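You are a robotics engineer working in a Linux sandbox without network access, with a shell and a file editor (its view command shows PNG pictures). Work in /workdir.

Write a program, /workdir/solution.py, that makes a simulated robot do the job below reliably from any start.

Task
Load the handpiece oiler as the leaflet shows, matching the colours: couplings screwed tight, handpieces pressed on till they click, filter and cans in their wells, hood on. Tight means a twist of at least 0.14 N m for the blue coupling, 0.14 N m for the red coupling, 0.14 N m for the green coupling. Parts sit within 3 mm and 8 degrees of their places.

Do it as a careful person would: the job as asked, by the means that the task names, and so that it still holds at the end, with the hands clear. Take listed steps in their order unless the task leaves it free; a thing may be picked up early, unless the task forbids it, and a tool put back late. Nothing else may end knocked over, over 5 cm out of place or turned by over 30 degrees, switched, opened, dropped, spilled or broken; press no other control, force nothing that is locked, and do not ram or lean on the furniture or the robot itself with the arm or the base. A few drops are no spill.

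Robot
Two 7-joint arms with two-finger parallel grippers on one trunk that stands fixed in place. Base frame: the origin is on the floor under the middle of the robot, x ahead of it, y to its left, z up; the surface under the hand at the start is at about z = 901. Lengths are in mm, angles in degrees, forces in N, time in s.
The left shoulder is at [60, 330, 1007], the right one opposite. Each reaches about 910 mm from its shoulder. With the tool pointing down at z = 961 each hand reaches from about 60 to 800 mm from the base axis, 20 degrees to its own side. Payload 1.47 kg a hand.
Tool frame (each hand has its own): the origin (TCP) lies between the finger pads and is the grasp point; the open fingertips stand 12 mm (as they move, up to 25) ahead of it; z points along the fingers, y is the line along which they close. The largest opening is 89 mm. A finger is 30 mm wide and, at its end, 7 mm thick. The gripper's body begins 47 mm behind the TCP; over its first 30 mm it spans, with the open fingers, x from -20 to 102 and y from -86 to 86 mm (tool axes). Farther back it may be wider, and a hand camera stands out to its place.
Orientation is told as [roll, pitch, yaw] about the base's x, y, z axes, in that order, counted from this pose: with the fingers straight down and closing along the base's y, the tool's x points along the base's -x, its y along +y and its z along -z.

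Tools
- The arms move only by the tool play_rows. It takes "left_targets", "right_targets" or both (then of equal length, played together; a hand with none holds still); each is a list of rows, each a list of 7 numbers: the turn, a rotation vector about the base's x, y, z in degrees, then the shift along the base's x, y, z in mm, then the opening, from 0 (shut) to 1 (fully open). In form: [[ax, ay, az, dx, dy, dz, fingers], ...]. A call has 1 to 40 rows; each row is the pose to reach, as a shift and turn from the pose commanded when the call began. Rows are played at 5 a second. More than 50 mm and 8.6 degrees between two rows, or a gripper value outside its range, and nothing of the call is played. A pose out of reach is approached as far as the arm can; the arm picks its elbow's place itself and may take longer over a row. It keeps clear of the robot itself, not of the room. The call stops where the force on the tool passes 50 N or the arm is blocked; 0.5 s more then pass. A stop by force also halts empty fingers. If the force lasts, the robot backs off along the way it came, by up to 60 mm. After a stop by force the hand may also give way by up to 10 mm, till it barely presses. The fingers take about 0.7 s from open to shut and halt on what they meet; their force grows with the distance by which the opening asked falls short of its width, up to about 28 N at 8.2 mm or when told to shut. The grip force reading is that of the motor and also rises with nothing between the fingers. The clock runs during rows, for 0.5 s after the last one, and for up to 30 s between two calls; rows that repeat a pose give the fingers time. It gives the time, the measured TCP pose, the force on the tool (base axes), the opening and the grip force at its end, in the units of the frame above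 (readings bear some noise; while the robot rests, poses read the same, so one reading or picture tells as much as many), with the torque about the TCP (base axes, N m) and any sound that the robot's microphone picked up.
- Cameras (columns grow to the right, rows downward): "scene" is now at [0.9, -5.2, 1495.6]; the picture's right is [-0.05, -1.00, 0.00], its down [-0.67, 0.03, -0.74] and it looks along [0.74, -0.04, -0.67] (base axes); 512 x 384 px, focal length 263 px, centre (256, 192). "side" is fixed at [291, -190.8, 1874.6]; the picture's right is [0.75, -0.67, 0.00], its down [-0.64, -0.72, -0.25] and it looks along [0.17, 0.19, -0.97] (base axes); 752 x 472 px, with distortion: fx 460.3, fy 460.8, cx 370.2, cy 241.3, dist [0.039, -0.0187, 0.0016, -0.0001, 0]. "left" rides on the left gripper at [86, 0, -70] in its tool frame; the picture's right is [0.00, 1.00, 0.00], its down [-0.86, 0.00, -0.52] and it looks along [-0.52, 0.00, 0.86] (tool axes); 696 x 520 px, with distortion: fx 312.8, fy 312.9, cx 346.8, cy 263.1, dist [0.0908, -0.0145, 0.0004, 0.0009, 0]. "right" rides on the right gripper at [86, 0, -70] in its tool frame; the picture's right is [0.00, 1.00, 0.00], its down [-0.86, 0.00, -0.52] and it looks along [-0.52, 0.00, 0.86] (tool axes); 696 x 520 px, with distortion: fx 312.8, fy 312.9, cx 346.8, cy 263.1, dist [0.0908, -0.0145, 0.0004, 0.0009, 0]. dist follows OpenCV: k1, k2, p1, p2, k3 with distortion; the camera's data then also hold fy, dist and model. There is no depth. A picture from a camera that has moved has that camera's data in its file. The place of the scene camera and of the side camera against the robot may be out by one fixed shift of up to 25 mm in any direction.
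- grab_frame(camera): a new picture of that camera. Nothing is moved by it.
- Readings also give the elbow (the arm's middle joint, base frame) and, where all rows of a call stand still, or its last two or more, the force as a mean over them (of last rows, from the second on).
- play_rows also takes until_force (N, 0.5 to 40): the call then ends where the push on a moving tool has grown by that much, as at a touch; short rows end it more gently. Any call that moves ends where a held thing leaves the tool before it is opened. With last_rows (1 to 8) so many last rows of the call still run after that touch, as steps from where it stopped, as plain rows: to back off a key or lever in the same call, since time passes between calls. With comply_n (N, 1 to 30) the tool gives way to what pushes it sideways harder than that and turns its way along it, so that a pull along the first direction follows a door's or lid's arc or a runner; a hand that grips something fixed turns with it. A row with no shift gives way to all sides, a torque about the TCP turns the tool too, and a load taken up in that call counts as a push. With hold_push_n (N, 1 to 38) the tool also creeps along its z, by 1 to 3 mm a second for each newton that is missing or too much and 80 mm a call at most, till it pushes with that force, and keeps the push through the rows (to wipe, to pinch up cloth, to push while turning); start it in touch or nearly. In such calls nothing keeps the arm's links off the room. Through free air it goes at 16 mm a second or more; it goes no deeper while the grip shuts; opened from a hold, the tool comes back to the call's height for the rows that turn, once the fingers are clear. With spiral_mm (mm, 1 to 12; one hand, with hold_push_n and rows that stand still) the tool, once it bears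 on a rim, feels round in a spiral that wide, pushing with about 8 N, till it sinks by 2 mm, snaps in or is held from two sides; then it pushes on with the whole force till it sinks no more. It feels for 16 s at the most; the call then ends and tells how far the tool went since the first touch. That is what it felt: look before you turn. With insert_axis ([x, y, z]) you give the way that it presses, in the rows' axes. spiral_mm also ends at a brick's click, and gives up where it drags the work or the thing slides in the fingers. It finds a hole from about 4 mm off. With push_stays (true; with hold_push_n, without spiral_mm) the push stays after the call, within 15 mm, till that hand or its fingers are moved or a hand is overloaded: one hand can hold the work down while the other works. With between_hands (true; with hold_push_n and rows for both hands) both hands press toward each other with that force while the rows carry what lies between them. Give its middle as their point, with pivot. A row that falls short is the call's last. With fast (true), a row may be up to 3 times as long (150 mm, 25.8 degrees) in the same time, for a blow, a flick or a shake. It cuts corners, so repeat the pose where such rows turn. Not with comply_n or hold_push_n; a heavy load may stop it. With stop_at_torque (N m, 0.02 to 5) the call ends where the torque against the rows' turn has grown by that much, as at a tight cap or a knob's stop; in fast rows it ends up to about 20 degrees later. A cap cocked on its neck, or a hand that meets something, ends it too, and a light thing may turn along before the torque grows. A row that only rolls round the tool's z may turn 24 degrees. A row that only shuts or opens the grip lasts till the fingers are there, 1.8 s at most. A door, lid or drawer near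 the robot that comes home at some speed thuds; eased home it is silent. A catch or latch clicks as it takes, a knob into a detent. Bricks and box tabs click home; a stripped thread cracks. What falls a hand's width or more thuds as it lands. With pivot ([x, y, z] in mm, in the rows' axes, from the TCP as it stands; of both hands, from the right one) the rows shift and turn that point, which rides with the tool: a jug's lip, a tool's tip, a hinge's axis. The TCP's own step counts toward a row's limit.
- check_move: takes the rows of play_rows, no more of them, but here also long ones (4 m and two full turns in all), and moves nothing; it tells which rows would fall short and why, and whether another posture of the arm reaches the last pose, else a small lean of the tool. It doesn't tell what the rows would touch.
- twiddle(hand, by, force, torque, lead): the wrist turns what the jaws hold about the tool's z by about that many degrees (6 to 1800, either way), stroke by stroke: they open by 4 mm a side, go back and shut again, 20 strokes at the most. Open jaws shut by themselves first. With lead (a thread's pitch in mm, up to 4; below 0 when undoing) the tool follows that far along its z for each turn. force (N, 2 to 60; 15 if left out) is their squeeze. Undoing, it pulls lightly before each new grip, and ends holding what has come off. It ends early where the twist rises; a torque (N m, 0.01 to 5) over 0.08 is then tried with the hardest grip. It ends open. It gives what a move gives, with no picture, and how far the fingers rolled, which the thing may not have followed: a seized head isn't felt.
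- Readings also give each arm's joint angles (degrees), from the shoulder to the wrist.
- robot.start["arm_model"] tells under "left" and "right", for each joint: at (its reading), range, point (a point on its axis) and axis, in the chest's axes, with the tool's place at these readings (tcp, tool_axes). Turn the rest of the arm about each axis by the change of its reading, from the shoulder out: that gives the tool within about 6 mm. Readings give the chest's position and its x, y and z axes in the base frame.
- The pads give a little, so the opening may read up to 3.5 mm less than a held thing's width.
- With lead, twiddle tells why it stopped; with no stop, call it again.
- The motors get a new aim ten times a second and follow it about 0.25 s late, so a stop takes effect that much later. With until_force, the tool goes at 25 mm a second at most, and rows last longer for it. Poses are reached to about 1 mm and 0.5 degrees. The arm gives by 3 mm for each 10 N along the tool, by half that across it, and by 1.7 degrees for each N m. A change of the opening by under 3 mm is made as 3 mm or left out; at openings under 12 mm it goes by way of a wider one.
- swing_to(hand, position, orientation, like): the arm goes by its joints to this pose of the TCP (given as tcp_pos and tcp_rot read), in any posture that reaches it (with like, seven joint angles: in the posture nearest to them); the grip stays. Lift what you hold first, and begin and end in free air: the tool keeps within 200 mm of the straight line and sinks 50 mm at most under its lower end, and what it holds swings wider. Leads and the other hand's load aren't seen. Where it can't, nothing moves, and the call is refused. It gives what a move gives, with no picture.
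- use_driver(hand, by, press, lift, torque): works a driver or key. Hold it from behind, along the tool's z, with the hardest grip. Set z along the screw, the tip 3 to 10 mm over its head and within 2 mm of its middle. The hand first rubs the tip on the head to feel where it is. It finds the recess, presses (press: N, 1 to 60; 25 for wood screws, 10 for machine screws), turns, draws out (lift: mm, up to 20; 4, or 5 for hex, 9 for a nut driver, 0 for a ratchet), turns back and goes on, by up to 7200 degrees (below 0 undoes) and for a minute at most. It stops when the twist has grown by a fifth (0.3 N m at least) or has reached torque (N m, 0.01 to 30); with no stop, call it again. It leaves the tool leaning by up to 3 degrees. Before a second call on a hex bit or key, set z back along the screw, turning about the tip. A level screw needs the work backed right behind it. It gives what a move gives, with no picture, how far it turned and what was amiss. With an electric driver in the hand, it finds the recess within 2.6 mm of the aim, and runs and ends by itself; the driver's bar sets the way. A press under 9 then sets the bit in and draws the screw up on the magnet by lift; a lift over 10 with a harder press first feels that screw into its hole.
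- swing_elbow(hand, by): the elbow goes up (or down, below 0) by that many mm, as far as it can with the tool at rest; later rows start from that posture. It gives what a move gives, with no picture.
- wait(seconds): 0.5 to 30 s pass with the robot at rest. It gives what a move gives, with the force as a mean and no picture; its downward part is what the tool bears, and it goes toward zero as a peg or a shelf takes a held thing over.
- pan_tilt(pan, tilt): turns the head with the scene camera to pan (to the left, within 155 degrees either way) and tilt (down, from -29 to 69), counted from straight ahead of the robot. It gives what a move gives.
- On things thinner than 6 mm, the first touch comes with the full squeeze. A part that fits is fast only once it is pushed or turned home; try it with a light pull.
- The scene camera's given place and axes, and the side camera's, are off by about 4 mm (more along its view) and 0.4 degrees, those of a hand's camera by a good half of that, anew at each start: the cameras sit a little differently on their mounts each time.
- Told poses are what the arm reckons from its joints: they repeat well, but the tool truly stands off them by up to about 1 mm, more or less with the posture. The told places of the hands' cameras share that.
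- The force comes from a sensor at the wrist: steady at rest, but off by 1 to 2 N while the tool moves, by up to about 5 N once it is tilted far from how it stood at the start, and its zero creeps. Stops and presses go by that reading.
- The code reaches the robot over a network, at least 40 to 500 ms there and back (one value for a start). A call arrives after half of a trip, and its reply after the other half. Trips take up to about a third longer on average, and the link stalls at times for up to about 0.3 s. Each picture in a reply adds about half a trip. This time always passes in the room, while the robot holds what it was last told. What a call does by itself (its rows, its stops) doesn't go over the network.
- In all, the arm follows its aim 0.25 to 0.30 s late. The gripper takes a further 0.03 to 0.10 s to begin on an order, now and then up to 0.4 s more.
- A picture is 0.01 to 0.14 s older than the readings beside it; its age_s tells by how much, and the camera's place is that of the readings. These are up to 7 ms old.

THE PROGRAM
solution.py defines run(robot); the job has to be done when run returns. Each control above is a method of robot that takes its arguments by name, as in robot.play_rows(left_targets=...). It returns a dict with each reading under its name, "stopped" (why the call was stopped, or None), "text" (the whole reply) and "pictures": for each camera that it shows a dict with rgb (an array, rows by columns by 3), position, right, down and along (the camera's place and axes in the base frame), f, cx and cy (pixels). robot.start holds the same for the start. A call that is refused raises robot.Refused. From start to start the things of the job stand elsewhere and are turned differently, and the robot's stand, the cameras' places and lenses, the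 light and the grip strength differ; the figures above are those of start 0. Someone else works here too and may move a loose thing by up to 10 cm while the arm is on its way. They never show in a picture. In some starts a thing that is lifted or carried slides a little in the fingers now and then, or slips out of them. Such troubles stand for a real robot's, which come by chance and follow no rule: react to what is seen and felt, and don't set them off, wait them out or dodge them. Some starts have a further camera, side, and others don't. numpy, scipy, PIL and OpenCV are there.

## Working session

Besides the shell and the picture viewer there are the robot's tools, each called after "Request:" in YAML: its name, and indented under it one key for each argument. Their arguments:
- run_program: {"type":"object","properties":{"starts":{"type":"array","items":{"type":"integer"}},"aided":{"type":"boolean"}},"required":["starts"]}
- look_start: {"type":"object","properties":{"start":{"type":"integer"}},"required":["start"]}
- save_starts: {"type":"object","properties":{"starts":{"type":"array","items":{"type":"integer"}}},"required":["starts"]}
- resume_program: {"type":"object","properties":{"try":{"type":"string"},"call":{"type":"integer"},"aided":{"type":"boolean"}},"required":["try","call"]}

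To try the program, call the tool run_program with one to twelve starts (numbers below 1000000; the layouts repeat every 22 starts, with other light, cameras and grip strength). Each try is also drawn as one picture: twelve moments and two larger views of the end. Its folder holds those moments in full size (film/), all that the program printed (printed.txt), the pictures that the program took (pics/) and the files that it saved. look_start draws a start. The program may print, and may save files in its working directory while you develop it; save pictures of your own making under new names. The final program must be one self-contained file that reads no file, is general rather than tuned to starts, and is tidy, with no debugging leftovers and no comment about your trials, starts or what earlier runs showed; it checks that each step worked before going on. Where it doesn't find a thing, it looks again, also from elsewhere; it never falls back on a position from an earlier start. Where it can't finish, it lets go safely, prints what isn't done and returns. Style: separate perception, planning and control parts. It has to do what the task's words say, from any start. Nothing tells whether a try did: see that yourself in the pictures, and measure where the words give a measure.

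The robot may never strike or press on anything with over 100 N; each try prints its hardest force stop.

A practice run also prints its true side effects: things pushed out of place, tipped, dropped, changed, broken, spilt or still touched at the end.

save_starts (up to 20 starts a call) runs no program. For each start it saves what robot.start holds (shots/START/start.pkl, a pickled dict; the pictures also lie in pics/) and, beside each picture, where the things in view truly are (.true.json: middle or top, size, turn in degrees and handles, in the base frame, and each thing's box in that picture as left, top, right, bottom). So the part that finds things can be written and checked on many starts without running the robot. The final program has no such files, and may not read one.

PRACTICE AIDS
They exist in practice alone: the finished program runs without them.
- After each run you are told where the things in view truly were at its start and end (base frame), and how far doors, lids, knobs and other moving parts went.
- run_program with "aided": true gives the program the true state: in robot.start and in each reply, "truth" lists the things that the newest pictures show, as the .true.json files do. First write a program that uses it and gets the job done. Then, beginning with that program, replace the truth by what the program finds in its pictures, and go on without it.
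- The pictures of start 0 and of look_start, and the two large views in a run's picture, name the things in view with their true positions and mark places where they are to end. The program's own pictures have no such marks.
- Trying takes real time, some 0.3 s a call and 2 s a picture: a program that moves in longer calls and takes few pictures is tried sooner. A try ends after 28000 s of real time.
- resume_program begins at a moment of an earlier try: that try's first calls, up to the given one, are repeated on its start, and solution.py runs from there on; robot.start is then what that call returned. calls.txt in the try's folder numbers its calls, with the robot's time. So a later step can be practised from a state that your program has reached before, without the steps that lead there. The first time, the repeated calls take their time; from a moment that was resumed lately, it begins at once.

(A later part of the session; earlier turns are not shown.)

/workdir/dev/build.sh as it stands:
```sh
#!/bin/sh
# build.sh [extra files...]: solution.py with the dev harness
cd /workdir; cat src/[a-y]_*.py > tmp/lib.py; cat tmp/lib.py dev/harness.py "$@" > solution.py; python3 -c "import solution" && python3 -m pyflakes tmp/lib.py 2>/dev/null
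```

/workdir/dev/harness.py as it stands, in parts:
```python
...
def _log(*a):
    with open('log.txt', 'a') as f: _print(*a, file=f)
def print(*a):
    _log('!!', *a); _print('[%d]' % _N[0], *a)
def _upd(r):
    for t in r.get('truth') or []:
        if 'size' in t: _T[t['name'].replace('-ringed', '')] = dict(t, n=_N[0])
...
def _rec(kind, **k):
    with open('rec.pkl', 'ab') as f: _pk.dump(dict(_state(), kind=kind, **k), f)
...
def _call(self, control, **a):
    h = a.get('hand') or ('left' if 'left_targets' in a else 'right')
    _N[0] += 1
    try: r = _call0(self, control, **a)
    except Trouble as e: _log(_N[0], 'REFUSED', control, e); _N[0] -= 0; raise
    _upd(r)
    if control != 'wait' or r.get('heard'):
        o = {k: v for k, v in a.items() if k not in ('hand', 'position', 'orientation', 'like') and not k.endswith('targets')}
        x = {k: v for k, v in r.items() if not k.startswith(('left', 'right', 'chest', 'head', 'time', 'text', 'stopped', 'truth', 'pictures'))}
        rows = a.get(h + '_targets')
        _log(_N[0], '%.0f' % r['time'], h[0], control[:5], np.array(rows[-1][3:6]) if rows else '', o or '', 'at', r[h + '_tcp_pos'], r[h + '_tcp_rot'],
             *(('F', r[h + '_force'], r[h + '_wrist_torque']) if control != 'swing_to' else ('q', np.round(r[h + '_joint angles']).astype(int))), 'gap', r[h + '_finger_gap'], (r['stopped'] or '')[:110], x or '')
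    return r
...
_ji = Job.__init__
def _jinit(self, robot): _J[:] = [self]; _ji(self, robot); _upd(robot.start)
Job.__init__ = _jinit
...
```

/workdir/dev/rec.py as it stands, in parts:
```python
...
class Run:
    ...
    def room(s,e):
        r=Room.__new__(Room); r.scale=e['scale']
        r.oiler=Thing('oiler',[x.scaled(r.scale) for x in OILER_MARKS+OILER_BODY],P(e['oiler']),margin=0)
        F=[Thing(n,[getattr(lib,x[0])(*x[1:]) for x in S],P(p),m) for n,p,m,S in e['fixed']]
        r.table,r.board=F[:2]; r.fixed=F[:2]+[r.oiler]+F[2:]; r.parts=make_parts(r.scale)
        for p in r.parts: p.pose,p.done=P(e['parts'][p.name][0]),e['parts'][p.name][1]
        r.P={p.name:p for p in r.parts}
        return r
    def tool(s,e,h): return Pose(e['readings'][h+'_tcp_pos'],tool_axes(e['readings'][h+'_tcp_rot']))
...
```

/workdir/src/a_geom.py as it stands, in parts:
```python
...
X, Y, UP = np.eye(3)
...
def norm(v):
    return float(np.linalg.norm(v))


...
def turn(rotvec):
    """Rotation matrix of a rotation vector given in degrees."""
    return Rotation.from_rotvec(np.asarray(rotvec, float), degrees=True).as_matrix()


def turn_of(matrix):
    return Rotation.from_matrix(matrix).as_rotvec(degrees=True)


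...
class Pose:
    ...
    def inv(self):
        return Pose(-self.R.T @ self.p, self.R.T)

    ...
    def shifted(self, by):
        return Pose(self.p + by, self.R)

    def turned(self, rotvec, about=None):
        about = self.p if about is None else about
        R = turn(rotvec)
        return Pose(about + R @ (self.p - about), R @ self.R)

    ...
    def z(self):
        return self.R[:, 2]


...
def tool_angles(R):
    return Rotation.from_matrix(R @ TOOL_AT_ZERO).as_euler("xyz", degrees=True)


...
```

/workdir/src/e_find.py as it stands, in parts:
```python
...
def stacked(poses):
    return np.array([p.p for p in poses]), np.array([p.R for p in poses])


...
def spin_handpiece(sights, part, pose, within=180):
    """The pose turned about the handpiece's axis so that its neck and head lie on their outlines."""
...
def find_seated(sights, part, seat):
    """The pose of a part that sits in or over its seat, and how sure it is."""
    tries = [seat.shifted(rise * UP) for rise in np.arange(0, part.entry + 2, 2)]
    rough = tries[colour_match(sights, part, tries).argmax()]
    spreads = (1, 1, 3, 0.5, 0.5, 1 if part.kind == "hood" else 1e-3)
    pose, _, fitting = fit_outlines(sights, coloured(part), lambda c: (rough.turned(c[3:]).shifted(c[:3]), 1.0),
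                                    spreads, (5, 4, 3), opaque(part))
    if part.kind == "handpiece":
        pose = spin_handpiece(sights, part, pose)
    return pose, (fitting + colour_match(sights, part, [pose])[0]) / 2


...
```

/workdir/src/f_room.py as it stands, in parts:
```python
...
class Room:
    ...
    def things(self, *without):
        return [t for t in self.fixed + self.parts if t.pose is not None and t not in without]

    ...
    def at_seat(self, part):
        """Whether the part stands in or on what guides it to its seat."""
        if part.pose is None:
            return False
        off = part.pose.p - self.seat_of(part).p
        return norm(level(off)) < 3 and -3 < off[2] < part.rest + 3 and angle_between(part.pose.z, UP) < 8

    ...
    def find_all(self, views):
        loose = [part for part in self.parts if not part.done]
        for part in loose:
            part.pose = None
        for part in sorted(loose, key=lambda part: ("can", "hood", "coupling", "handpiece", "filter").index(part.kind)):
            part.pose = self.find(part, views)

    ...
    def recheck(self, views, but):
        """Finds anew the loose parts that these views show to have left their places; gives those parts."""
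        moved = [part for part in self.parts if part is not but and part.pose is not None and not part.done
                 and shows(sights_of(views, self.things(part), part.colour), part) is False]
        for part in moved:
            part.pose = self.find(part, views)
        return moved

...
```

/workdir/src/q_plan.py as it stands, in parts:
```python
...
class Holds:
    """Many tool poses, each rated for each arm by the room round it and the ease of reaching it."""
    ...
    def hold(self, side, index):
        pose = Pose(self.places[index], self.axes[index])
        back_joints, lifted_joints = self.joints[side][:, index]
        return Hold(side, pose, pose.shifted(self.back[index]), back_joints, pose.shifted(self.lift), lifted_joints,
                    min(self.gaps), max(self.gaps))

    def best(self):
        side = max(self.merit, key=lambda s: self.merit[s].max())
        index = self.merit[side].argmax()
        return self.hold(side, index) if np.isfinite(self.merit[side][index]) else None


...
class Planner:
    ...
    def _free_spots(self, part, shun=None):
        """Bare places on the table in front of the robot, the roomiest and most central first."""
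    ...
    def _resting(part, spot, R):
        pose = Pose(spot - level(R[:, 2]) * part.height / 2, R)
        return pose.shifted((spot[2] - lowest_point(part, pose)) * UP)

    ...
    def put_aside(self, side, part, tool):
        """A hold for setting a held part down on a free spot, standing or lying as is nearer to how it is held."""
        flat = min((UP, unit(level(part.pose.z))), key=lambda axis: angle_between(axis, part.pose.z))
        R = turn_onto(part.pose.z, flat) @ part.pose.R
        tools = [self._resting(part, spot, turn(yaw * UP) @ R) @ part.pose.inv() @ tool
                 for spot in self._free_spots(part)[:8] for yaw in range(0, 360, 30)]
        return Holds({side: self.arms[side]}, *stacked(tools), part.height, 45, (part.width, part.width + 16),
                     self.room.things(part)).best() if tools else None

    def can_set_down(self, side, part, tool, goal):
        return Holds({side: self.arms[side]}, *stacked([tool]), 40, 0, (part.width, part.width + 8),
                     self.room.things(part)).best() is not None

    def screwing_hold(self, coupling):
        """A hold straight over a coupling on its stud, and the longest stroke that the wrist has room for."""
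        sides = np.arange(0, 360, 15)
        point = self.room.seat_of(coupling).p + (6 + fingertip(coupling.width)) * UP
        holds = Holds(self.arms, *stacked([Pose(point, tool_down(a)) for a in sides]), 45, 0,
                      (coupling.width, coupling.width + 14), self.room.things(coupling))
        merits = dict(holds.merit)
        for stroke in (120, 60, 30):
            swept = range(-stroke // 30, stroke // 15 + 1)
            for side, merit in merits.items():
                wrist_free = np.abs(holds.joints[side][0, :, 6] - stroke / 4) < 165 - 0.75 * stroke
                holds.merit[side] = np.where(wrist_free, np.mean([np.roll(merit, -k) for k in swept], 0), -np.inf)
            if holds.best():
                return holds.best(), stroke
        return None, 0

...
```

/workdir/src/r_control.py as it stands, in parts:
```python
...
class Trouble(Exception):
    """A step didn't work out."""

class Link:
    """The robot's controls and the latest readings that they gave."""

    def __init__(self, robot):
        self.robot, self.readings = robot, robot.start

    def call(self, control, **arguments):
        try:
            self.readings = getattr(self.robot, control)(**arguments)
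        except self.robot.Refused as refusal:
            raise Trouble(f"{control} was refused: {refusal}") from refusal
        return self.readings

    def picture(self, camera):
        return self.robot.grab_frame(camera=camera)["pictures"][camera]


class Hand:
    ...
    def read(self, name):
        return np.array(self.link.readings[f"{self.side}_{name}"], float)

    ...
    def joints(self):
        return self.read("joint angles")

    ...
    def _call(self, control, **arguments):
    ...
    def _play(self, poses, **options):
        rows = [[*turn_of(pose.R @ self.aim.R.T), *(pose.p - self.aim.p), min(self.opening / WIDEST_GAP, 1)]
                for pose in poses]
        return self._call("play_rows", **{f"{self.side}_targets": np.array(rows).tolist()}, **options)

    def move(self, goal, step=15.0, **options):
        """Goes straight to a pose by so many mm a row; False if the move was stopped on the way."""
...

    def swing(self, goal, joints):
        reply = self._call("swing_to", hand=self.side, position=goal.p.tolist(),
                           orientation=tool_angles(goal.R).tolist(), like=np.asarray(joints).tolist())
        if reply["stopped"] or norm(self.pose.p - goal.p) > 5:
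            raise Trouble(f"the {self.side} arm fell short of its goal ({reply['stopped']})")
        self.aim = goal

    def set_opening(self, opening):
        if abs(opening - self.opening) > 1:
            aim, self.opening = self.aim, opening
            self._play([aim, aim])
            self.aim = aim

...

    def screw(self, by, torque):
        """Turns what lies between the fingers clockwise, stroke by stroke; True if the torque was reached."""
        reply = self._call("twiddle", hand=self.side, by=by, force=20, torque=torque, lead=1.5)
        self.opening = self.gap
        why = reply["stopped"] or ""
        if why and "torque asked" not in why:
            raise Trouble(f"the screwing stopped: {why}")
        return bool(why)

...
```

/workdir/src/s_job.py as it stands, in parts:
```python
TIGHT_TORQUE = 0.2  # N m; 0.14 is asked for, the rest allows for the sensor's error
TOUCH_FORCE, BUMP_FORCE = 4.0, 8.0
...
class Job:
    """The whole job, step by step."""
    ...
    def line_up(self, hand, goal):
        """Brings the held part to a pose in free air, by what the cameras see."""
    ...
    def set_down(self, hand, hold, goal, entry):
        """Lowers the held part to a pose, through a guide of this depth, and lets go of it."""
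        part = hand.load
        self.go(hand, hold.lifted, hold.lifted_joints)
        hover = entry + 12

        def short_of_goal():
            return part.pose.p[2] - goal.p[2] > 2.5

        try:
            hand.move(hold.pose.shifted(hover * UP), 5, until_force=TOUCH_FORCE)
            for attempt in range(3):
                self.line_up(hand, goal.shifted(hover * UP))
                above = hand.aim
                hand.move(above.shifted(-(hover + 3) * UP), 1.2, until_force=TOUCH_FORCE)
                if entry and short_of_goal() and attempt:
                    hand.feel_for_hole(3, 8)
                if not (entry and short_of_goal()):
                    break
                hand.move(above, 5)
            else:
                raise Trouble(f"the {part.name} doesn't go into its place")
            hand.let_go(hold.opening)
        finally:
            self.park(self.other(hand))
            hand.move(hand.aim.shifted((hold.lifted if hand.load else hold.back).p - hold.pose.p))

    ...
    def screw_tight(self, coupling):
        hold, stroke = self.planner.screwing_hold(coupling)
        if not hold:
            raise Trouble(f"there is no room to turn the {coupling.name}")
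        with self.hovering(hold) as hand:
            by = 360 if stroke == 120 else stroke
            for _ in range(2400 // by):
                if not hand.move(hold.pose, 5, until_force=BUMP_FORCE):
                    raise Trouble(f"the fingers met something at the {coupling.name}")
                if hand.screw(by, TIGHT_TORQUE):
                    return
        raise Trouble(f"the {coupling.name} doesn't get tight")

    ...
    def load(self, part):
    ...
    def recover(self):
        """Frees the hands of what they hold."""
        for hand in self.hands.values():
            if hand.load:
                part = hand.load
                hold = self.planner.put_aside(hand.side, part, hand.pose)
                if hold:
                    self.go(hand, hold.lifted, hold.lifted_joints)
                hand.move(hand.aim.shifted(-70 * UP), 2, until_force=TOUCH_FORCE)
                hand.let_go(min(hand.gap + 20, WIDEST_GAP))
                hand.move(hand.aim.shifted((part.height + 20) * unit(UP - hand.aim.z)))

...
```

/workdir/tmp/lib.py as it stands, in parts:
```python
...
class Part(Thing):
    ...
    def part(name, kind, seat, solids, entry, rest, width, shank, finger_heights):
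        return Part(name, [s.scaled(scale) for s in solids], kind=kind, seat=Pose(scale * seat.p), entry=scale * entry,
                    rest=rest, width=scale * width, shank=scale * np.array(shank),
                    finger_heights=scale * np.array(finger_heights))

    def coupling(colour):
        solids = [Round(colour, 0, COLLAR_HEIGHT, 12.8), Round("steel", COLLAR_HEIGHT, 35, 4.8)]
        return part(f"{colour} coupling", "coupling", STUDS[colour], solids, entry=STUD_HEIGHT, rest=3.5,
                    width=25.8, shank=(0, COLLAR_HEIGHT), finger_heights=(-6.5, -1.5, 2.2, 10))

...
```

View /workdir/tmp/m.png

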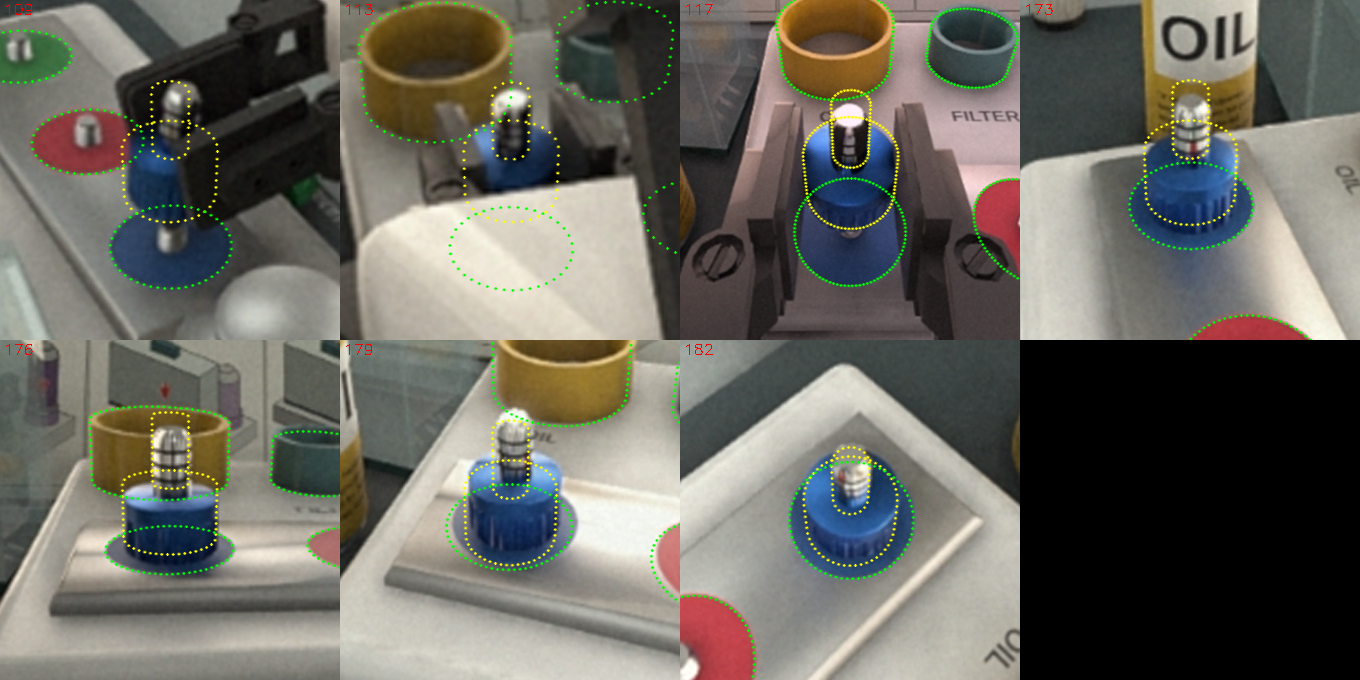

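```bash
cd /workdir && cat > dev/ed.py <<'E'
def sub(f,old,new,count=1):
    p='/workdir/src/'+f if '/' not in f else f; s=open(p).read()
    assert old in s,(f,old[:70]); open(p,'w').write(s.replace(old,new) if count==0 else s.replace(old,new,count))
def between(f,a,b,new):
    p='/workdir/src/'+f if '/' not in f else f; s=open(p).read()
    i=s.index(a); j=s.index(b,i+1) if b else len(s); open(p,'w').write(s[:i]+new+s[j:])
E
python3 - <<'E'
import sys; sys.path[:0]=['/workdir/dev']
from ed import *
between('r_control.py','    def swing(self','    def set_opening','''    def swing(self, goal, joints, splits=2):
        """Goes to a pose by the joints; where the robot refuses that, in halves, and at last by rows along that way."""
        start = self.joints
        try:
            reply = self._call("swing_to", hand=self.side, position=goal.p.tolist(),
                               orientation=tool_angles(goal.R).tolist(), like=np.asarray(joints).tolist())
        except Refusal:
            if splits:
                self.swing(self.arm.pose((start + joints) / 2), (start + joints) / 2, splits - 1)
                return self.swing(goal, joints, splits - 1)
            way = np.linspace(start, joints, min(int(np.abs(joints - start).sum() / 3) + 3, 40))
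            reply = self._play([self.arm.pose(q) for q in way[1:-1]] + [goal])
        if reply["stopped"] or norm(self.pose.p - goal.p) > 5:
            raise Trouble(f"the {self.side} arm fell short of its goal ({reply['stopped']})")
        self.aim = goal

''')
sub('r_control.py','''class Link:''','''class Refusal(Trouble):
    """The robot refused a call and didn't move."""


class Link:''')
sub('r_control.py','raise Trouble(f"{control} was refused','raise Refusal(f"{control} was refused')
sub('r_control.py','''    def screw(self, by, torque):''','''    def roll(self, degrees):
        """Turns about the fingers' own direction."""
        poses = [self.aim.turned(a * self.aim.z) for a in np.linspace(0, degrees, int(abs(degrees) / 20) + 2)[1:]]
        if not self._play(poses)["stopped"]:
            self.aim = poses[-1]

    def screw(self, by, torque):''')
sub('f_room.py','-3 < off[2] < part.rest + 3','abs(off[2]) < part.rest + 3')
sub('f_room.py','if not part.done]\n        for part in loose','if not self.at_seat(part)]\n        for part in loose')
sub('f_room.py','part.pose is not None and not part.done\n','part.pose is not None and not self.at_seat(part)\n')
sub('e_find.py','''    if part.kind == "handpiece":
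        pose = spin_handpiece(sights, part, pose)
    return''','''    pose.p[2] = max(pose.p[2], seat.p[2])
    if part.kind == "handpiece":
        pose = spin_handpiece(sights, part, pose)
    return''')
between('q_plan.py','''        tools = [self._resting(part, spot, turn(yaw''','    def can_set_down','''        tools = [self._resting(part, spot, turn(yaw * UP) @ R) @ part.pose.inv() @ tool
                 for spot in self._free_spots(part)[:8] for yaw in range(0, 360, 30)]
        holds = (Holds({side: self.arms[side]}, *stacked([t.shifted(rise * UP) for t in tools]), part.height, 45,
                       (part.width, part.width + 16), self.room.things(part)).best() for rise in (4, 20) if tools)
        return next(filter(None, holds), None)

''')
sub('q_plan.py','swept = range(-stroke // 30, stroke // 15 + 1)','swept = range(-stroke // 15, 1)')
sub('q_plan.py','np.abs(holds.joints[side][0, :, 6] - stroke / 4) < 165 - 0.75 * stroke','np.abs(holds.joints[side][0, :, 6] - stroke / 2) < 150 - stroke / 2')
sub('q_plan.py','for stroke in (120, 60, 30)','for stroke in (120, 90, 60, 30)')
between('s_job.py','            by = 360 if','        raise Trouble(f"the {coupling.name} doesn','''            for _ in range(2400 // stroke):
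                if not hand.move(hold.pose, 5, until_force=BUMP_FORCE):
                    raise Trouble(f"the fingers met something at the {coupling.name}")
                if hand.screw(stroke, TIGHT_TORQUE):
                    return
                hand.roll(turn_of(hold.pose.R @ hand.aim.R.T) @ hand.aim.z)
''')
sub('s_job.py','''                self.line_up(hand, goal.shifted(hover * UP))
''','''                if goal.z[2] > 0.9:
                    self.line_up(hand, goal.shifted(hover * UP))
''')
sub('s_job.py','hand.aim.shifted(-70 * UP), 2,','hand.aim.shifted((self.room.table.pose.p[2] - hand.aim.p[2]) * UP), 2,')
sub('/workdir/dev/harness.py',"_log(_N[0], 'REFUSED', control, e)","_log(_N[0], 'REFUSED', e, np.array(a.get('position', 0)), np.array(a.get('like', 0)))")
sub('/workdir/dev/harness.py',"_ji(self, robot); _upd(robot.start)","_ji(self, robot); _upd(robot.start); _rec('init', model=robot.start['arm_model'])")
E
python3 - <<'E'
import pickle
d=pickle.load(open('/workdir/shots/0/start.pkl','rb'))
for h in ('left','right'): print(d['arm_model'][h]['range'], d['arm_model'][h]['axis'][6], d['arm_model'][h]['tool_axes'][2])
E
grep " twidd\|^12[5-8] " runs/011_start5/log.txt | sed -n '1,5p;$p' | cut -c1-330
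cat > dev/only_a.py <<'E'
_load1 = Job.load
def _only(self, part):
    if part.kind in ('filter', 'can', 'hood'): _load1(self, part)
Job.load = _only
_tr = [0]
_rec1 = Job.recover
def _recover(self):
    _tr[0] += 1
    if _tr[0] > 3: raise RuntimeError('too much trouble')
    _rec1(self)
Job.recover = _recover
E
sh dev/build.sh dev/only_a.py
```

```text
[[-175.0, 175.0], [-116.0, 118.0], [-175.0, 175.0], [-3.0, 181.0], [-175.0, 175.0], [-95.0, 178.0], [-175.0, 175.0]] [-0.0005, 0.0003, 1.0] [0.0005, -0.0003, -1.0]
[[-175.0, 175.0], [-116.0, 118.0], [-175.0, 175.0], [-3.0, 181.0], [-175.0, 175.0], [-95.0, 178.0], [-175.0, 175.0]] [-0.0003, 0.0008, -1.0] [-0.0003, 0.0008, -1.0]
125 219 l play_ [0. 0. 0.]  at [300.5, 520.2, 1200.2] [0.0, 10.0, -144.9] F [0.4, 0.8, -0.2] [-0.12, 0.04, -0.02] gap 40.9  
126 222 l swing   at [475.5, 124.3, 1168.2] [-0.1, -0.1, 135.0] q [ 22   1   4  83   0  96 -19] gap 40.9  
127 223 l swing   at [565.6, 82.2, 1037.9] [0.0, -0.3, 135.1] q [ 27  17  -1  83   0  80 -19] gap 40.9  
128 226 l play_ [  0.   0. -45.] {'until_force': 8.0} at [566.0, 81.6, 993.3] [-0.1, -0.1, 135.1] F [0.4, 0.4, 0.0] [-0.06, 0.05, 0.01] gap 40.9  
129 232 l twidd  {'by': 60, 'force': 20, 'torque': 0.2, 'lead': 1.5} at [564.9, 80.8, 993.4] [0.0, -0.2, 74.9] F [0.3, 0.8, -0.3] [-0.1, 0.04, 0.0] gap 39.2  {'fingers rolled': 60.0, 'strokes': 1}
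167 434 l twidd  {'by': 60, 'force': 20, 'torque': 0.2, 'lead': 1.5} at [564.8, 81.6, 993.8] [0.1, 0.3, 122.6] F [0.6, 0.4, -0.4] [-0.06, 0.07, 0.01] gap 40.3 the twist at the wrist rose to the torque asked for {'fingers rolled': 1.0, 'strokes': 2}
```

```bash
cd /workdir && python3 - <<'E'
import sys; sys.path[:0]=['/workdir/dev']
from ed import *
sub('q_plan.py','''                wrist_free = np.abs(holds.joints[side][0, :, 6] - stroke / 2) < 150 - stroke / 2
''','''                arm = self.arms[side]
                wrist_free = np.abs(holds.joints[side][0, :, 6] + stroke * arm.axes[6] @ arm.tool.z) < 140
''')
E
sh dev/build.sh dev/only_a.py
```

```text
(no output)
```

Request:
run_program:
  starts: [0,2,3,5,13,14]
  aided: true

```text
start 0: the program ran to its end; ended at 144 s after 77 calls; force stops 0; side effects: none; picture: runs/012_start0/film.png
truly, at the start (base frame, mm): oil can middle [602.0, 87.0, 963.0], turned -95.0 degrees; cleaner can middle [447.0, 62.0, 955.0], turned 175.0 degrees; mist filter middle [515.0, 195.0, 935.0], turned -177.0 degrees; splash hood middle [700.0, 134.0, 978.0], turned -95.0 degrees; blue coupling middle [438.0, -26.0, 913.0], turned -79.0 degrees; blue-ringed handpiece middle [626.0, -210.0, 958.0], turned -120.0 degrees; red coupling middle [438.0, -249.0, 918.0], turned 139.0 degrees; red-ringed handpiece middle [622.0, -269.0, 958.0], turned -95.0 degrees; green coupling middle [456.0, -328.0, 921.0], turned 170.0 degrees; green-ringed handpiece middle [617.0, -329.0, 958.0], turned -70.0 degrees; handpiece oiler middle [603.0, -65.0, 938.0], turned -95.0 degrees; handpiece board middle [598.0, -65.0, 916.0], turned -95.0 degrees
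truly, at the end (base frame, mm): oil can middle [602.0, 87.0, 963.0], turned -95.0 degrees; cleaner can middle [447.0, 62.0, 955.0], turned 175.0 degrees; mist filter middle [651.0, -69.0, 971.0], turned -166.0 degrees; splash hood middle [700.0, 134.0, 978.0], turned -95.0 degrees; blue coupling middle [438.0, -26.0, 913.0], turned -79.0 degrees; blue-ringed handpiece middle [626.0, -210.0, 958.0], turned -120.0 degrees; red coupling middle [438.0, -249.0, 918.0], turned 139.0 degrees; red-ringed handpiece middle [622.0, -269.0, 958.0], turned -95.0 degrees; green coupling middle [456.0, -326.0, 921.0], turned 89.0 degrees; green-ringed handpiece middle [617.0, -329.0, 958.0], turned -70.0 degrees; handpiece oiler middle [603.0, -65.0, 938.0], turned -95.0 degrees; handpiece board middle [598.0, -65.0, 916.0], turned -95.0 degrees; leaflet middle [865.0, -25.0, 1031.0], turned -95.0 degrees
[77] Trouble: the left hand has no free way.
[77] Trouble: the left hand has no free way.
[77] Trouble: the left hand has no free way.
[77] Trouble: the left hand has no free way.
[77] th>.Trouble: the left hand has no free way

During handling of the above exception, another exception occurred:

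Traceback (most recent call last):
  File "solution.py", line 2041, in run
    try: _run(robot)
         ~~~~^^^^^^^
  File "solution.py", line 1945, in run
    job.do()
    ~~~~~~^^
  File "solution.py", line 1937, in do
    self.load(part)
    ~~~~~~~~~^^^^^^
  File "solution.py", line 2047, in _only
    if part.kind in ('filter', 'can', 'hood'): _load1(self, part)
                                               ~~~~~~^^^^^^^^^^^^
  File "solution.py", line 2013, in g
    r = f(*a, **k); m = say([r], *a, **k)
  File "solution.py", line 1919, in load
    self.recover()
    ~~~~~~~~~~~~^^
  File "solution.py", line 2053, in _recover
    if _tr[0] > 3: raise RuntimeError('too much trouble')
                   ^^^^^^^^^^^^^^^^^^^^^^^^^^^^^^^^^^^^^^
RuntimeError: too much trouble

[77] calls 77 sim 144 s real 181 s cpu 21 done 0

start 2: the program ran to its end; ended at 349 s after 215 calls; force stops 0; side effects: oiler filter is still touched; picture: runs/012_start2/film.png
truly, at the start (base frame, mm): oil can middle [589.0, 228.0, 956.0], turned -87.0 degrees; cleaner can middle [605.0, 310.0, 956.0], turned 166.0 degrees; mist filter middle [749.0, 343.0, 919.0], turned 116.0 degrees; splash hood middle [678.0, 289.0, 971.0], turned -87.0 degrees; blue coupling middle [494.0, 44.0, 912.0], turned 73.0 degrees; blue-ringed handpiece middle [652.0, -75.0, 950.0], turned -112.0 degrees; red coupling middle [717.0, -211.0, 912.0], turned 50.0 degrees; red-ringed handpiece middle [656.0, -137.0, 950.0], turned -87.0 degrees; green coupling middle [765.0, -188.0, 904.0], turned -73.0 degrees; green-ringed handpiece middle [659.0, -199.0, 950.0], turned -62.0 degrees; rumpled scrub top middle [571.0, 551.0, 935.0], its own corners (two of the hem, then the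 upper outer ends) [[584.0, 457.0, 895.0], [551.0, 560.0, 893.0], [704.0, 478.0, 904.0], [515.0, 479.0, 893.0]], the middle of its top edge [597.0, 663.0, 896.0], 12% lying open; folded scrub top middle [657.0, -407.0, 920.0]; folded scrub top middle [651.0, -402.0, 901.0]
truly, at the end (base frame, mm): oil can middle [517.0, 197.0, 920.0], turned -68.0 degrees; cleaner can middle [528.0, 323.0, 920.0], turned -88.0 degrees; mist filter middle [659.0, 73.0, 1037.0], turned 82.0 degrees; splash hood middle [312.0, 58.0, 964.0], turned -147.0 degrees; blue coupling middle [492.0, 44.0, 912.0], turned 163.0 degrees; blue-ringed handpiece middle [652.0, -75.0, 950.0], turned -112.0 degrees; red coupling middle [715.0, -209.0, 912.0], turned 140.0 degrees; red-ringed handpiece middle [656.0, -137.0, 950.0], turned -87.0 degrees; green coupling middle [765.0, -188.0, 904.0], turned -73.0 degrees; green-ringed handpiece middle [659.0, -199.0, 950.0], turned -62.0 degrees; handpiece oiler middle [610.0, 70.0, 929.0], turned -87.0 degrees; handpiece board middle [605.0, 70.0, 906.0], turned -87.0 degrees; leaflet middle [864.0, 93.0, 1014.0], turned -91.0 degrees
[73] Trouble: the mist filter isn't where it was.
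[162] Trouble: the right hand has no free way.
[188] Trouble: the right hand has no free way.
[215] Trouble: the right hand has no free way.
[215] h>.Trouble: the right hand has no free way

During handling of the above exception, another exception occurred:

Traceback (most recent call last):
  File "solution.py", line 2041, in run
    try: _run(robot)
         ~~~~^^^^^^^
  File "solution.py", line 1945, in run
    job.do()
    ~~~~~~^^
  File "solution.py", line 1937, in do
    self.load(part)
    ~~~~~~~~~^^^^^^
  File "solution.py", line 2047, in _only
    if part.kind in ('filter', 'can', 'hood'): _load1(self, part)
                                               ~~~~~~^^^^^^^^^^^^
  File "solution.py", line 2013, in g
    r = f(*a, **k); m = say([r], *a, **k)
  File "solution.py", line 1919, in load
    self.recover()
    ~~~~~~~~~~~~^^
  File "solution.py", line 2053, in _recover
    if _tr[0] > 3: raise RuntimeError('too much trouble')
                   ^^^^^^^^^^^^^^^^^^^^^^^^^^^^^^^^^^^^^^
RuntimeError: too much trouble

[215] calls 215 sim 349 s real 400 s cpu 61 done 0

start 3: the program ran to its end; ended at 413 s after 207 calls; force stops 0; side effects: oiler cleaner is still touched; picture: runs/012_start3/film.png
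truly, at the start (base frame, mm): oil can middle [579.0, 231.0, 977.0], turned -13.0 degrees; cleaner can middle [627.0, 415.0, 934.0], turned 4.0 degrees; mist filter middle [428.0, 308.0, 937.0], turned -5.0 degrees; splash hood middle [669.0, 249.0, 995.0], turned -89.0 degrees; blue coupling middle [748.0, -231.0, 921.0], turned 37.0 degrees; blue-ringed handpiece middle [628.0, -112.0, 971.0], turned -114.0 degrees; red coupling middle [420.0, 76.0, 921.0], turned -123.0 degrees; red-ringed handpiece middle [630.0, -174.0, 971.0], turned -89.0 degrees; green coupling middle [431.0, -39.0, 921.0], turned 78.0 degrees; green-ringed handpiece middle [630.0, -235.0, 971.0], turned -64.0 degrees; handpiece oiler middle [591.0, 34.0, 948.0], turned -89.0 degrees; handpiece board middle [585.0, 34.0, 922.0], turned -89.0 degrees
truly, at the end (base frame, mm): oil can middle [579.0, 231.0, 977.0], turned -13.0 degrees; cleaner can middle [657.0, -36.0, 1020.0], turned -98.0 degrees; mist filter middle [649.0, 34.0, 986.0], turned -40.0 degrees; splash hood middle [667.0, 245.0, 995.0], turned -86.0 degrees; blue coupling middle [748.0, -231.0, 921.0], turned 37.0 degrees; blue-ringed handpiece middle [628.0, -112.0, 971.0], turned -114.0 degrees; red coupling middle [420.0, 76.0, 921.0], turned -123.0 degrees; red-ringed handpiece middle [630.0, -174.0, 971.0], turned -89.0 degrees; green coupling middle [431.0, -39.0, 921.0], turned 78.0 degrees; green-ringed handpiece middle [630.0, -235.0, 971.0], turned -64.0 degrees; handpiece oiler middle [594.0, 32.0, 948.0], turned -87.0 degrees; handpiece board middle [585.0, 34.0, 922.0], turned -89.0 degrees; leaflet middle [846.0, 14.0, 1036.0], turned -91.0 degrees; folded scrub top middle [619.0, -445.0, 936.0]; folded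 scrub top middle [612.0, -440.0, 917.0]
[39] Trouble: something has moved near the mist filter.
[115] Trouble: the left hand has no free way.
[168] Trouble: the cleaner can isn't where it was.
[207] Trouble: the left arm fell short of its goal (None).
[207] the left arm fell short of its goal (None)

During handling of the above exception, another exception occurred:

Traceback (most recent call last):
  File "solution.py", line 2041, in run
    try: _run(robot)
         ~~~~^^^^^^^
  File "solution.py", line 1945, in run
    job.do()
    ~~~~~~^^
  File "solution.py", line 1937, in do
    self.load(part)
    ~~~~~~~~~^^^^^^
  File "solution.py", line 2047, in _only
    if part.kind in ('filter', 'can', 'hood'): _load1(self, part)
                                               ~~~~~~^^^^^^^^^^^^
  File "solution.py", line 2013, in g
    r = f(*a, **k); m = say([r], *a, **k)
  File "solution.py", line 1919, in load
    self.recover()
    ~~~~~~~~~~~~^^
  File "solution.py", line 2053, in _recover
    if _tr[0] > 3: raise RuntimeError('too much trouble')
                   ^^^^^^^^^^^^^^^^^^^^^^^^^^^^^^^^^^^^^^
RuntimeError: too much trouble

[207] calls 207 sim 413 s real 569 s cpu 72 done 1

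start 5: the program ran to its end; ended at 305 s after 165 calls; force stops 0; side effects: none; picture: runs/012_start5/film.png
truly, at the start (base frame, mm): oil can middle [594.0, 173.0, 977.0], turned -92.0 degrees; cleaner can middle [372.0, 146.0, 931.0], turned -86.0 degrees; mist filter middle [544.0, 303.0, 946.0], turned -89.0 degrees; splash hood middle [675.0, 230.0, 994.0], turned 82.0 degrees; blue coupling middle [438.0, -195.0, 923.0], turned -24.0 degrees; blue-ringed handpiece middle [635.0, -123.0, 970.0], turned -117.0 degrees; red coupling middle [506.0, -178.0, 930.0], turned 143.0 degrees; red-ringed handpiece middle [633.0, -183.0, 970.0], turned -92.0 degrees; green coupling middle [485.0, 36.0, 930.0], turned -160.0 degrees; green-ringed handpiece middle [631.0, -242.0, 970.0], turned -67.0 degrees; handpiece oiler middle [603.0, 20.0, 949.0], turned -92.0 degrees; handpiece board middle [597.0, 20.0, 923.0], turned -92.0 degrees
truly, at the end (base frame, mm): oil can middle [594.0, 173.0, 977.0], turned -92.0 degrees; cleaner can middle [655.0, -48.0, 1016.0], turned 18.0 degrees; mist filter middle [657.0, 19.0, 986.0], turned -121.0 degrees; splash hood middle [675.0, 230.0, 994.0], turned 82.0 degrees; blue coupling middle [438.0, -195.0, 923.0], turned -24.0 degrees; blue-ringed handpiece middle [635.0, -123.0, 970.0], turned -117.0 degrees; red coupling middle [507.0, -176.0, 930.0], turned 53.0 degrees; red-ringed handpiece middle [633.0, -183.0, 970.0], turned -92.0 degrees; green coupling middle [484.0, 39.0, 930.0], turned 111.0 degrees; green-ringed handpiece middle [631.0, -242.0, 970.0], turned -67.0 degrees; handpiece oiler middle [603.0, 20.0, 949.0], turned -92.0 degrees; leaflet middle [846.0, 24.0, 1041.0],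 turned -92.0 degrees; handpiece board middle [597.0, 20.0, 923.0], turned -92.0 degrees; rumpled scrub top middle [603.0, 502.0, 953.0], its own corners (two of the hem, then the upper outer ends) [[609.0, 408.0, 913.0], [585.0, 513.0, 911.0], [730.0, 418.0, 921.0], [542.0, 435.0, 910.0]], the middle of its top edge [639.0, 612.0, 914.0], 12% lying open; folded scrub top middle [610.0, -460.0, 937.0]; folded scrub top middle [604.0, -454.0, 918.0]
[94] Trouble: the right hand has no free way.
[144] Trouble: the cleaner can doesn't sit right.
[158] Trouble: something has moved near the cleaner can.
[165] Trouble: the cleaner can isn't where it was.
[165] rouble: the cleaner can isn't where it was

During handling of the above exception, another exception occurred:

Traceback (most recent call last):
  File "solution.py", line 2041, in run
    try: _run(robot)
         ~~~~^^^^^^^
  File "solution.py", line 1945, in run
    job.do()
    ~~~~~~^^
  File "solution.py", line 1937, in do
    self.load(part)
    ~~~~~~~~~^^^^^^
  File "solution.py", line 2047, in _only
    if part.kind in ('filter', 'can', 'hood'): _load1(self, part)
                                               ~~~~~~^^^^^^^^^^^^
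  File "solution.py", line 2013, in g
    r = f(*a, **k); m = say([r], *a, **k)
  File "solution.py", line 1919, in load
    self.recover()
    ~~~~~~~~~~~~^^
  File "solution.py", line 2053, in _recover
    if _tr[0] > 3: raise RuntimeError('too much trouble')
                   ^^^^^^^^^^^^^^^^^^^^^^^^^^^^^^^^^^^^^^
RuntimeError: too much trouble

[165] calls 165 sim 305 s real 380 s cpu 64 done 1

start 13: the program ran to its end; ended at 369 s after 237 calls; force stops 0; side effects: none; picture: runs/012_start13/film.png
truly, at the start (base frame, mm): oil can middle [662.0, 41.0, 975.0], turned -100.0 degrees; cleaner can middle [577.0, 193.0, 975.0], turned -28.0 degrees; mist filter middle [508.0, 137.0, 925.0], turned 80.0 degrees; splash hood middle [768.0, 76.0, 991.0], turned -100.0 degrees; blue coupling middle [505.0, -232.0, 930.0], turned -125.0 degrees; blue-ringed handpiece middle [661.0, -255.0, 969.0], turned -125.0 degrees; red coupling middle [473.0, -358.0, 930.0], turned -28.0 degrees; red-ringed handpiece middle [651.0, -313.0, 969.0], turned -100.0 degrees; green coupling middle [526.0, -369.0, 930.0], turned 164.0 degrees; green-ringed handpiece middle [640.0, -370.0, 969.0], turned -75.0 degrees; rumpled scrub top middle [721.0, 367.0, 953.0], its own corners (two of the hem, then the upper outer ends) [[712.0, 273.0, 913.0], [704.0, 381.0, 911.0], [834.0, 265.0, 921.0], [650.0, 309.0, 911.0]], the middle of its top edge [772.0, 470.0, 914.0], 12% lying open; folded scrub top middle [585.0, -586.0, 938.0]; folded scrub top middle [580.0, -579.0, 919.0]
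truly, at the end (base frame, mm): oil can middle [662.0, 41.0, 975.0], turned -100.0 degrees; cleaner can middle [703.0, -203.0, 1013.0], turned -49.0 degrees; mist filter middle [716.0, -141.0, 983.0], turned -143.0 degrees; splash hood middle [768.0, 76.0, 991.0], turned -100.0 degrees; blue coupling middle [507.0, -234.0, 931.0], turned -43.0 degrees; blue-ringed handpiece middle [661.0, -255.0, 969.0], turned -125.0 degrees; red coupling middle [475.0, -356.0, 931.0], turned 51.0 degrees; red-ringed handpiece middle [651.0, -313.0, 969.0], turned -100.0 degrees; green coupling middle [528.0, -364.0, 931.0], turned 66.0 degrees; green-ringed handpiece middle [640.0, -370.0, 969.0], turned -75.0 degrees; handpiece oiler middle [666.0, -131.0, 948.0], turned -102.0 degrees; handpiece board middle [644.0, -109.0, 924.0], turned -100.0 degrees; leaflet middle [913.0, -67.0, 1033.0], turned -105.0 degrees
[132] Trouble: the cleaner can isn't where it was.
[171] Trouble: the cleaner can isn't where it was.
[204] Trouble: the cleaner can isn't where it was.
[237] Trouble: the cleaner can isn't where it was.
[237] rouble: the cleaner can isn't where it was

During handling of the above exception, another exception occurred:

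Traceback (most recent call last):
  File "solution.py", line 2041, in run
    try: _run(robot)
         ~~~~^^^^^^^
  File "solution.py", line 1945, in run
    job.do()
    ~~~~~~^^
  File "solution.py", line 1937, in do
    self.load(part)
    ~~~~~~~~~^^^^^^
  File "solution.py", line 2047, in _only
    if part.kind in ('filter', 'can', 'hood'): _load1(self, part)
                                               ~~~~~~^^^^^^^^^^^^
  File "solution.py", line 2013, in g
    r = f(*a, **k); m = say([r], *a, **k)
  File "solution.py", line 1919, in load
    self.recover()
    ~~~~~~~~~~~~^^
  File "solution.py", line 2053, in _recover
    if _tr[0] > 3: raise RuntimeError('too much trouble')
                   ^^^^^^^^^^^^^^^^^^^^^^^^^^^^^^^^^^^^^^
RuntimeError: too much trouble

[237] calls 237 sim 369 s real 444 s cpu 61 done 1

start 14: the program ran to its end; ended at 325 s after 172 calls; force stops 0; side effects: oiler cleaner is still touched; picture: runs/012_start14/film.png
truly, at the start (base frame, mm): oil can middle [648.0, 108.0, 970.0], turned -103.0 degrees; cleaner can middle [576.0, 155.0, 970.0], turned -148.0 degrees; mist filter middle [465.0, -123.0, 919.0], turned 82.0 degrees; splash hood middle [776.0, 106.0, 987.0], turned -98.0 degrees; blue coupling middle [710.0, -348.0, 925.0], turned 122.0 degrees; blue-ringed handpiece middle [678.0, -246.0, 964.0], turned -123.0 degrees; red coupling middle [550.0, -325.0, 925.0], turned -3.0 degrees; red-ringed handpiece middle [669.0, -307.0, 964.0], turned -98.0 degrees; green coupling middle [472.0, -282.0, 915.0], turned 133.0 degrees; green-ringed handpiece middle [660.0, -368.0, 964.0], turned -73.0 degrees; rumpled scrub top middle [717.0, 384.0, 948.0], its own corners (two of the hem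, then the upper outer ends) [[712.0, 290.0, 908.0], [700.0, 398.0, 906.0], [834.0, 287.0, 916.0], [648.0, 325.0, 905.0]], the middle of its top edge [765.0, 489.0, 909.0], 12% lying open
truly, at the end (base frame, mm): oil can middle [648.0, 108.0, 970.0], turned -103.0 degrees; cleaner can middle [706.0, -166.0, 1008.0], turned 168.0 degrees; mist filter middle [715.0, -101.0, 978.0], turned -72.0 degrees; splash hood middle [776.0, 106.0, 987.0], turned -98.0 degrees; blue coupling middle [710.0, -345.0, 925.0], turned 81.0 degrees; blue-ringed handpiece middle [678.0, -246.0, 964.0], turned -123.0 degrees; red coupling middle [551.0, -327.0, 925.0], turned -70.0 degrees; red-ringed handpiece middle [669.0, -307.0, 964.0], turned -98.0 degrees; green coupling middle [472.0, -282.0, 915.0], turned 133.0 degrees; green-ringed handpiece middle [660.0, -368.0, 964.0], turned -73.0 degrees; handpiece oiler middle [663.0, -94.0, 943.0], turned -98.0 degrees; handpiece board middle [657.0, -94.0, 918.0], turned -98.0 degrees; leaflet middle [920.0, -87.0, 1033.0], turned -94.0 degrees; folded scrub top middle [616.0, -572.0, 932.0]; folded scrub top middle [610.0, -566.0, 913.0]
[132] Trouble: the cleaner can doesn't sit right.
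[148] Trouble: the fingers shut to 0 mm, not to the 45 mm of the cleaner can.
[165] Trouble: the fingers shut to 0 mm, not to the 45 mm of the cleaner can.
[172] Trouble: the cleaner can isn't where it was.
[172] rouble: the cleaner can isn't where it was

During handling of the above exception, another exception occurred:

Traceback (most recent call last):
  File "solution.py", line 2041, in run
    try: _run(robot)
         ~~~~^^^^^^^
  File "solution.py", line 1945, in run
    job.do()
    ~~~~~~^^
  File "solution.py", line 1937, in do
    self.load(part)
    ~~~~~~~~~^^^^^^
  File "solution.py", line 2047, in _only
    if part.kind in ('filter', 'can', 'hood'): _load1(self, part)
                                               ~~~~~~^^^^^^^^^^^^
  File "solution.py", line 2013, in g
    r = f(*a, **k); m = say([r], *a, **k)
  File "solution.py", line 1919, in load
    self.recover()
    ~~~~~~~~~~~~^^
  File "solution.py", line 2053, in _recover
    if _tr[0] > 3: raise RuntimeError('too much trouble')
                   ^^^^^^^^^^^^^^^^^^^^^^^^^^^^^^^^^^^^^^
RuntimeError: too much trouble

[172] calls 172 sim 324 s real 380 s cpu 42 done 1
```

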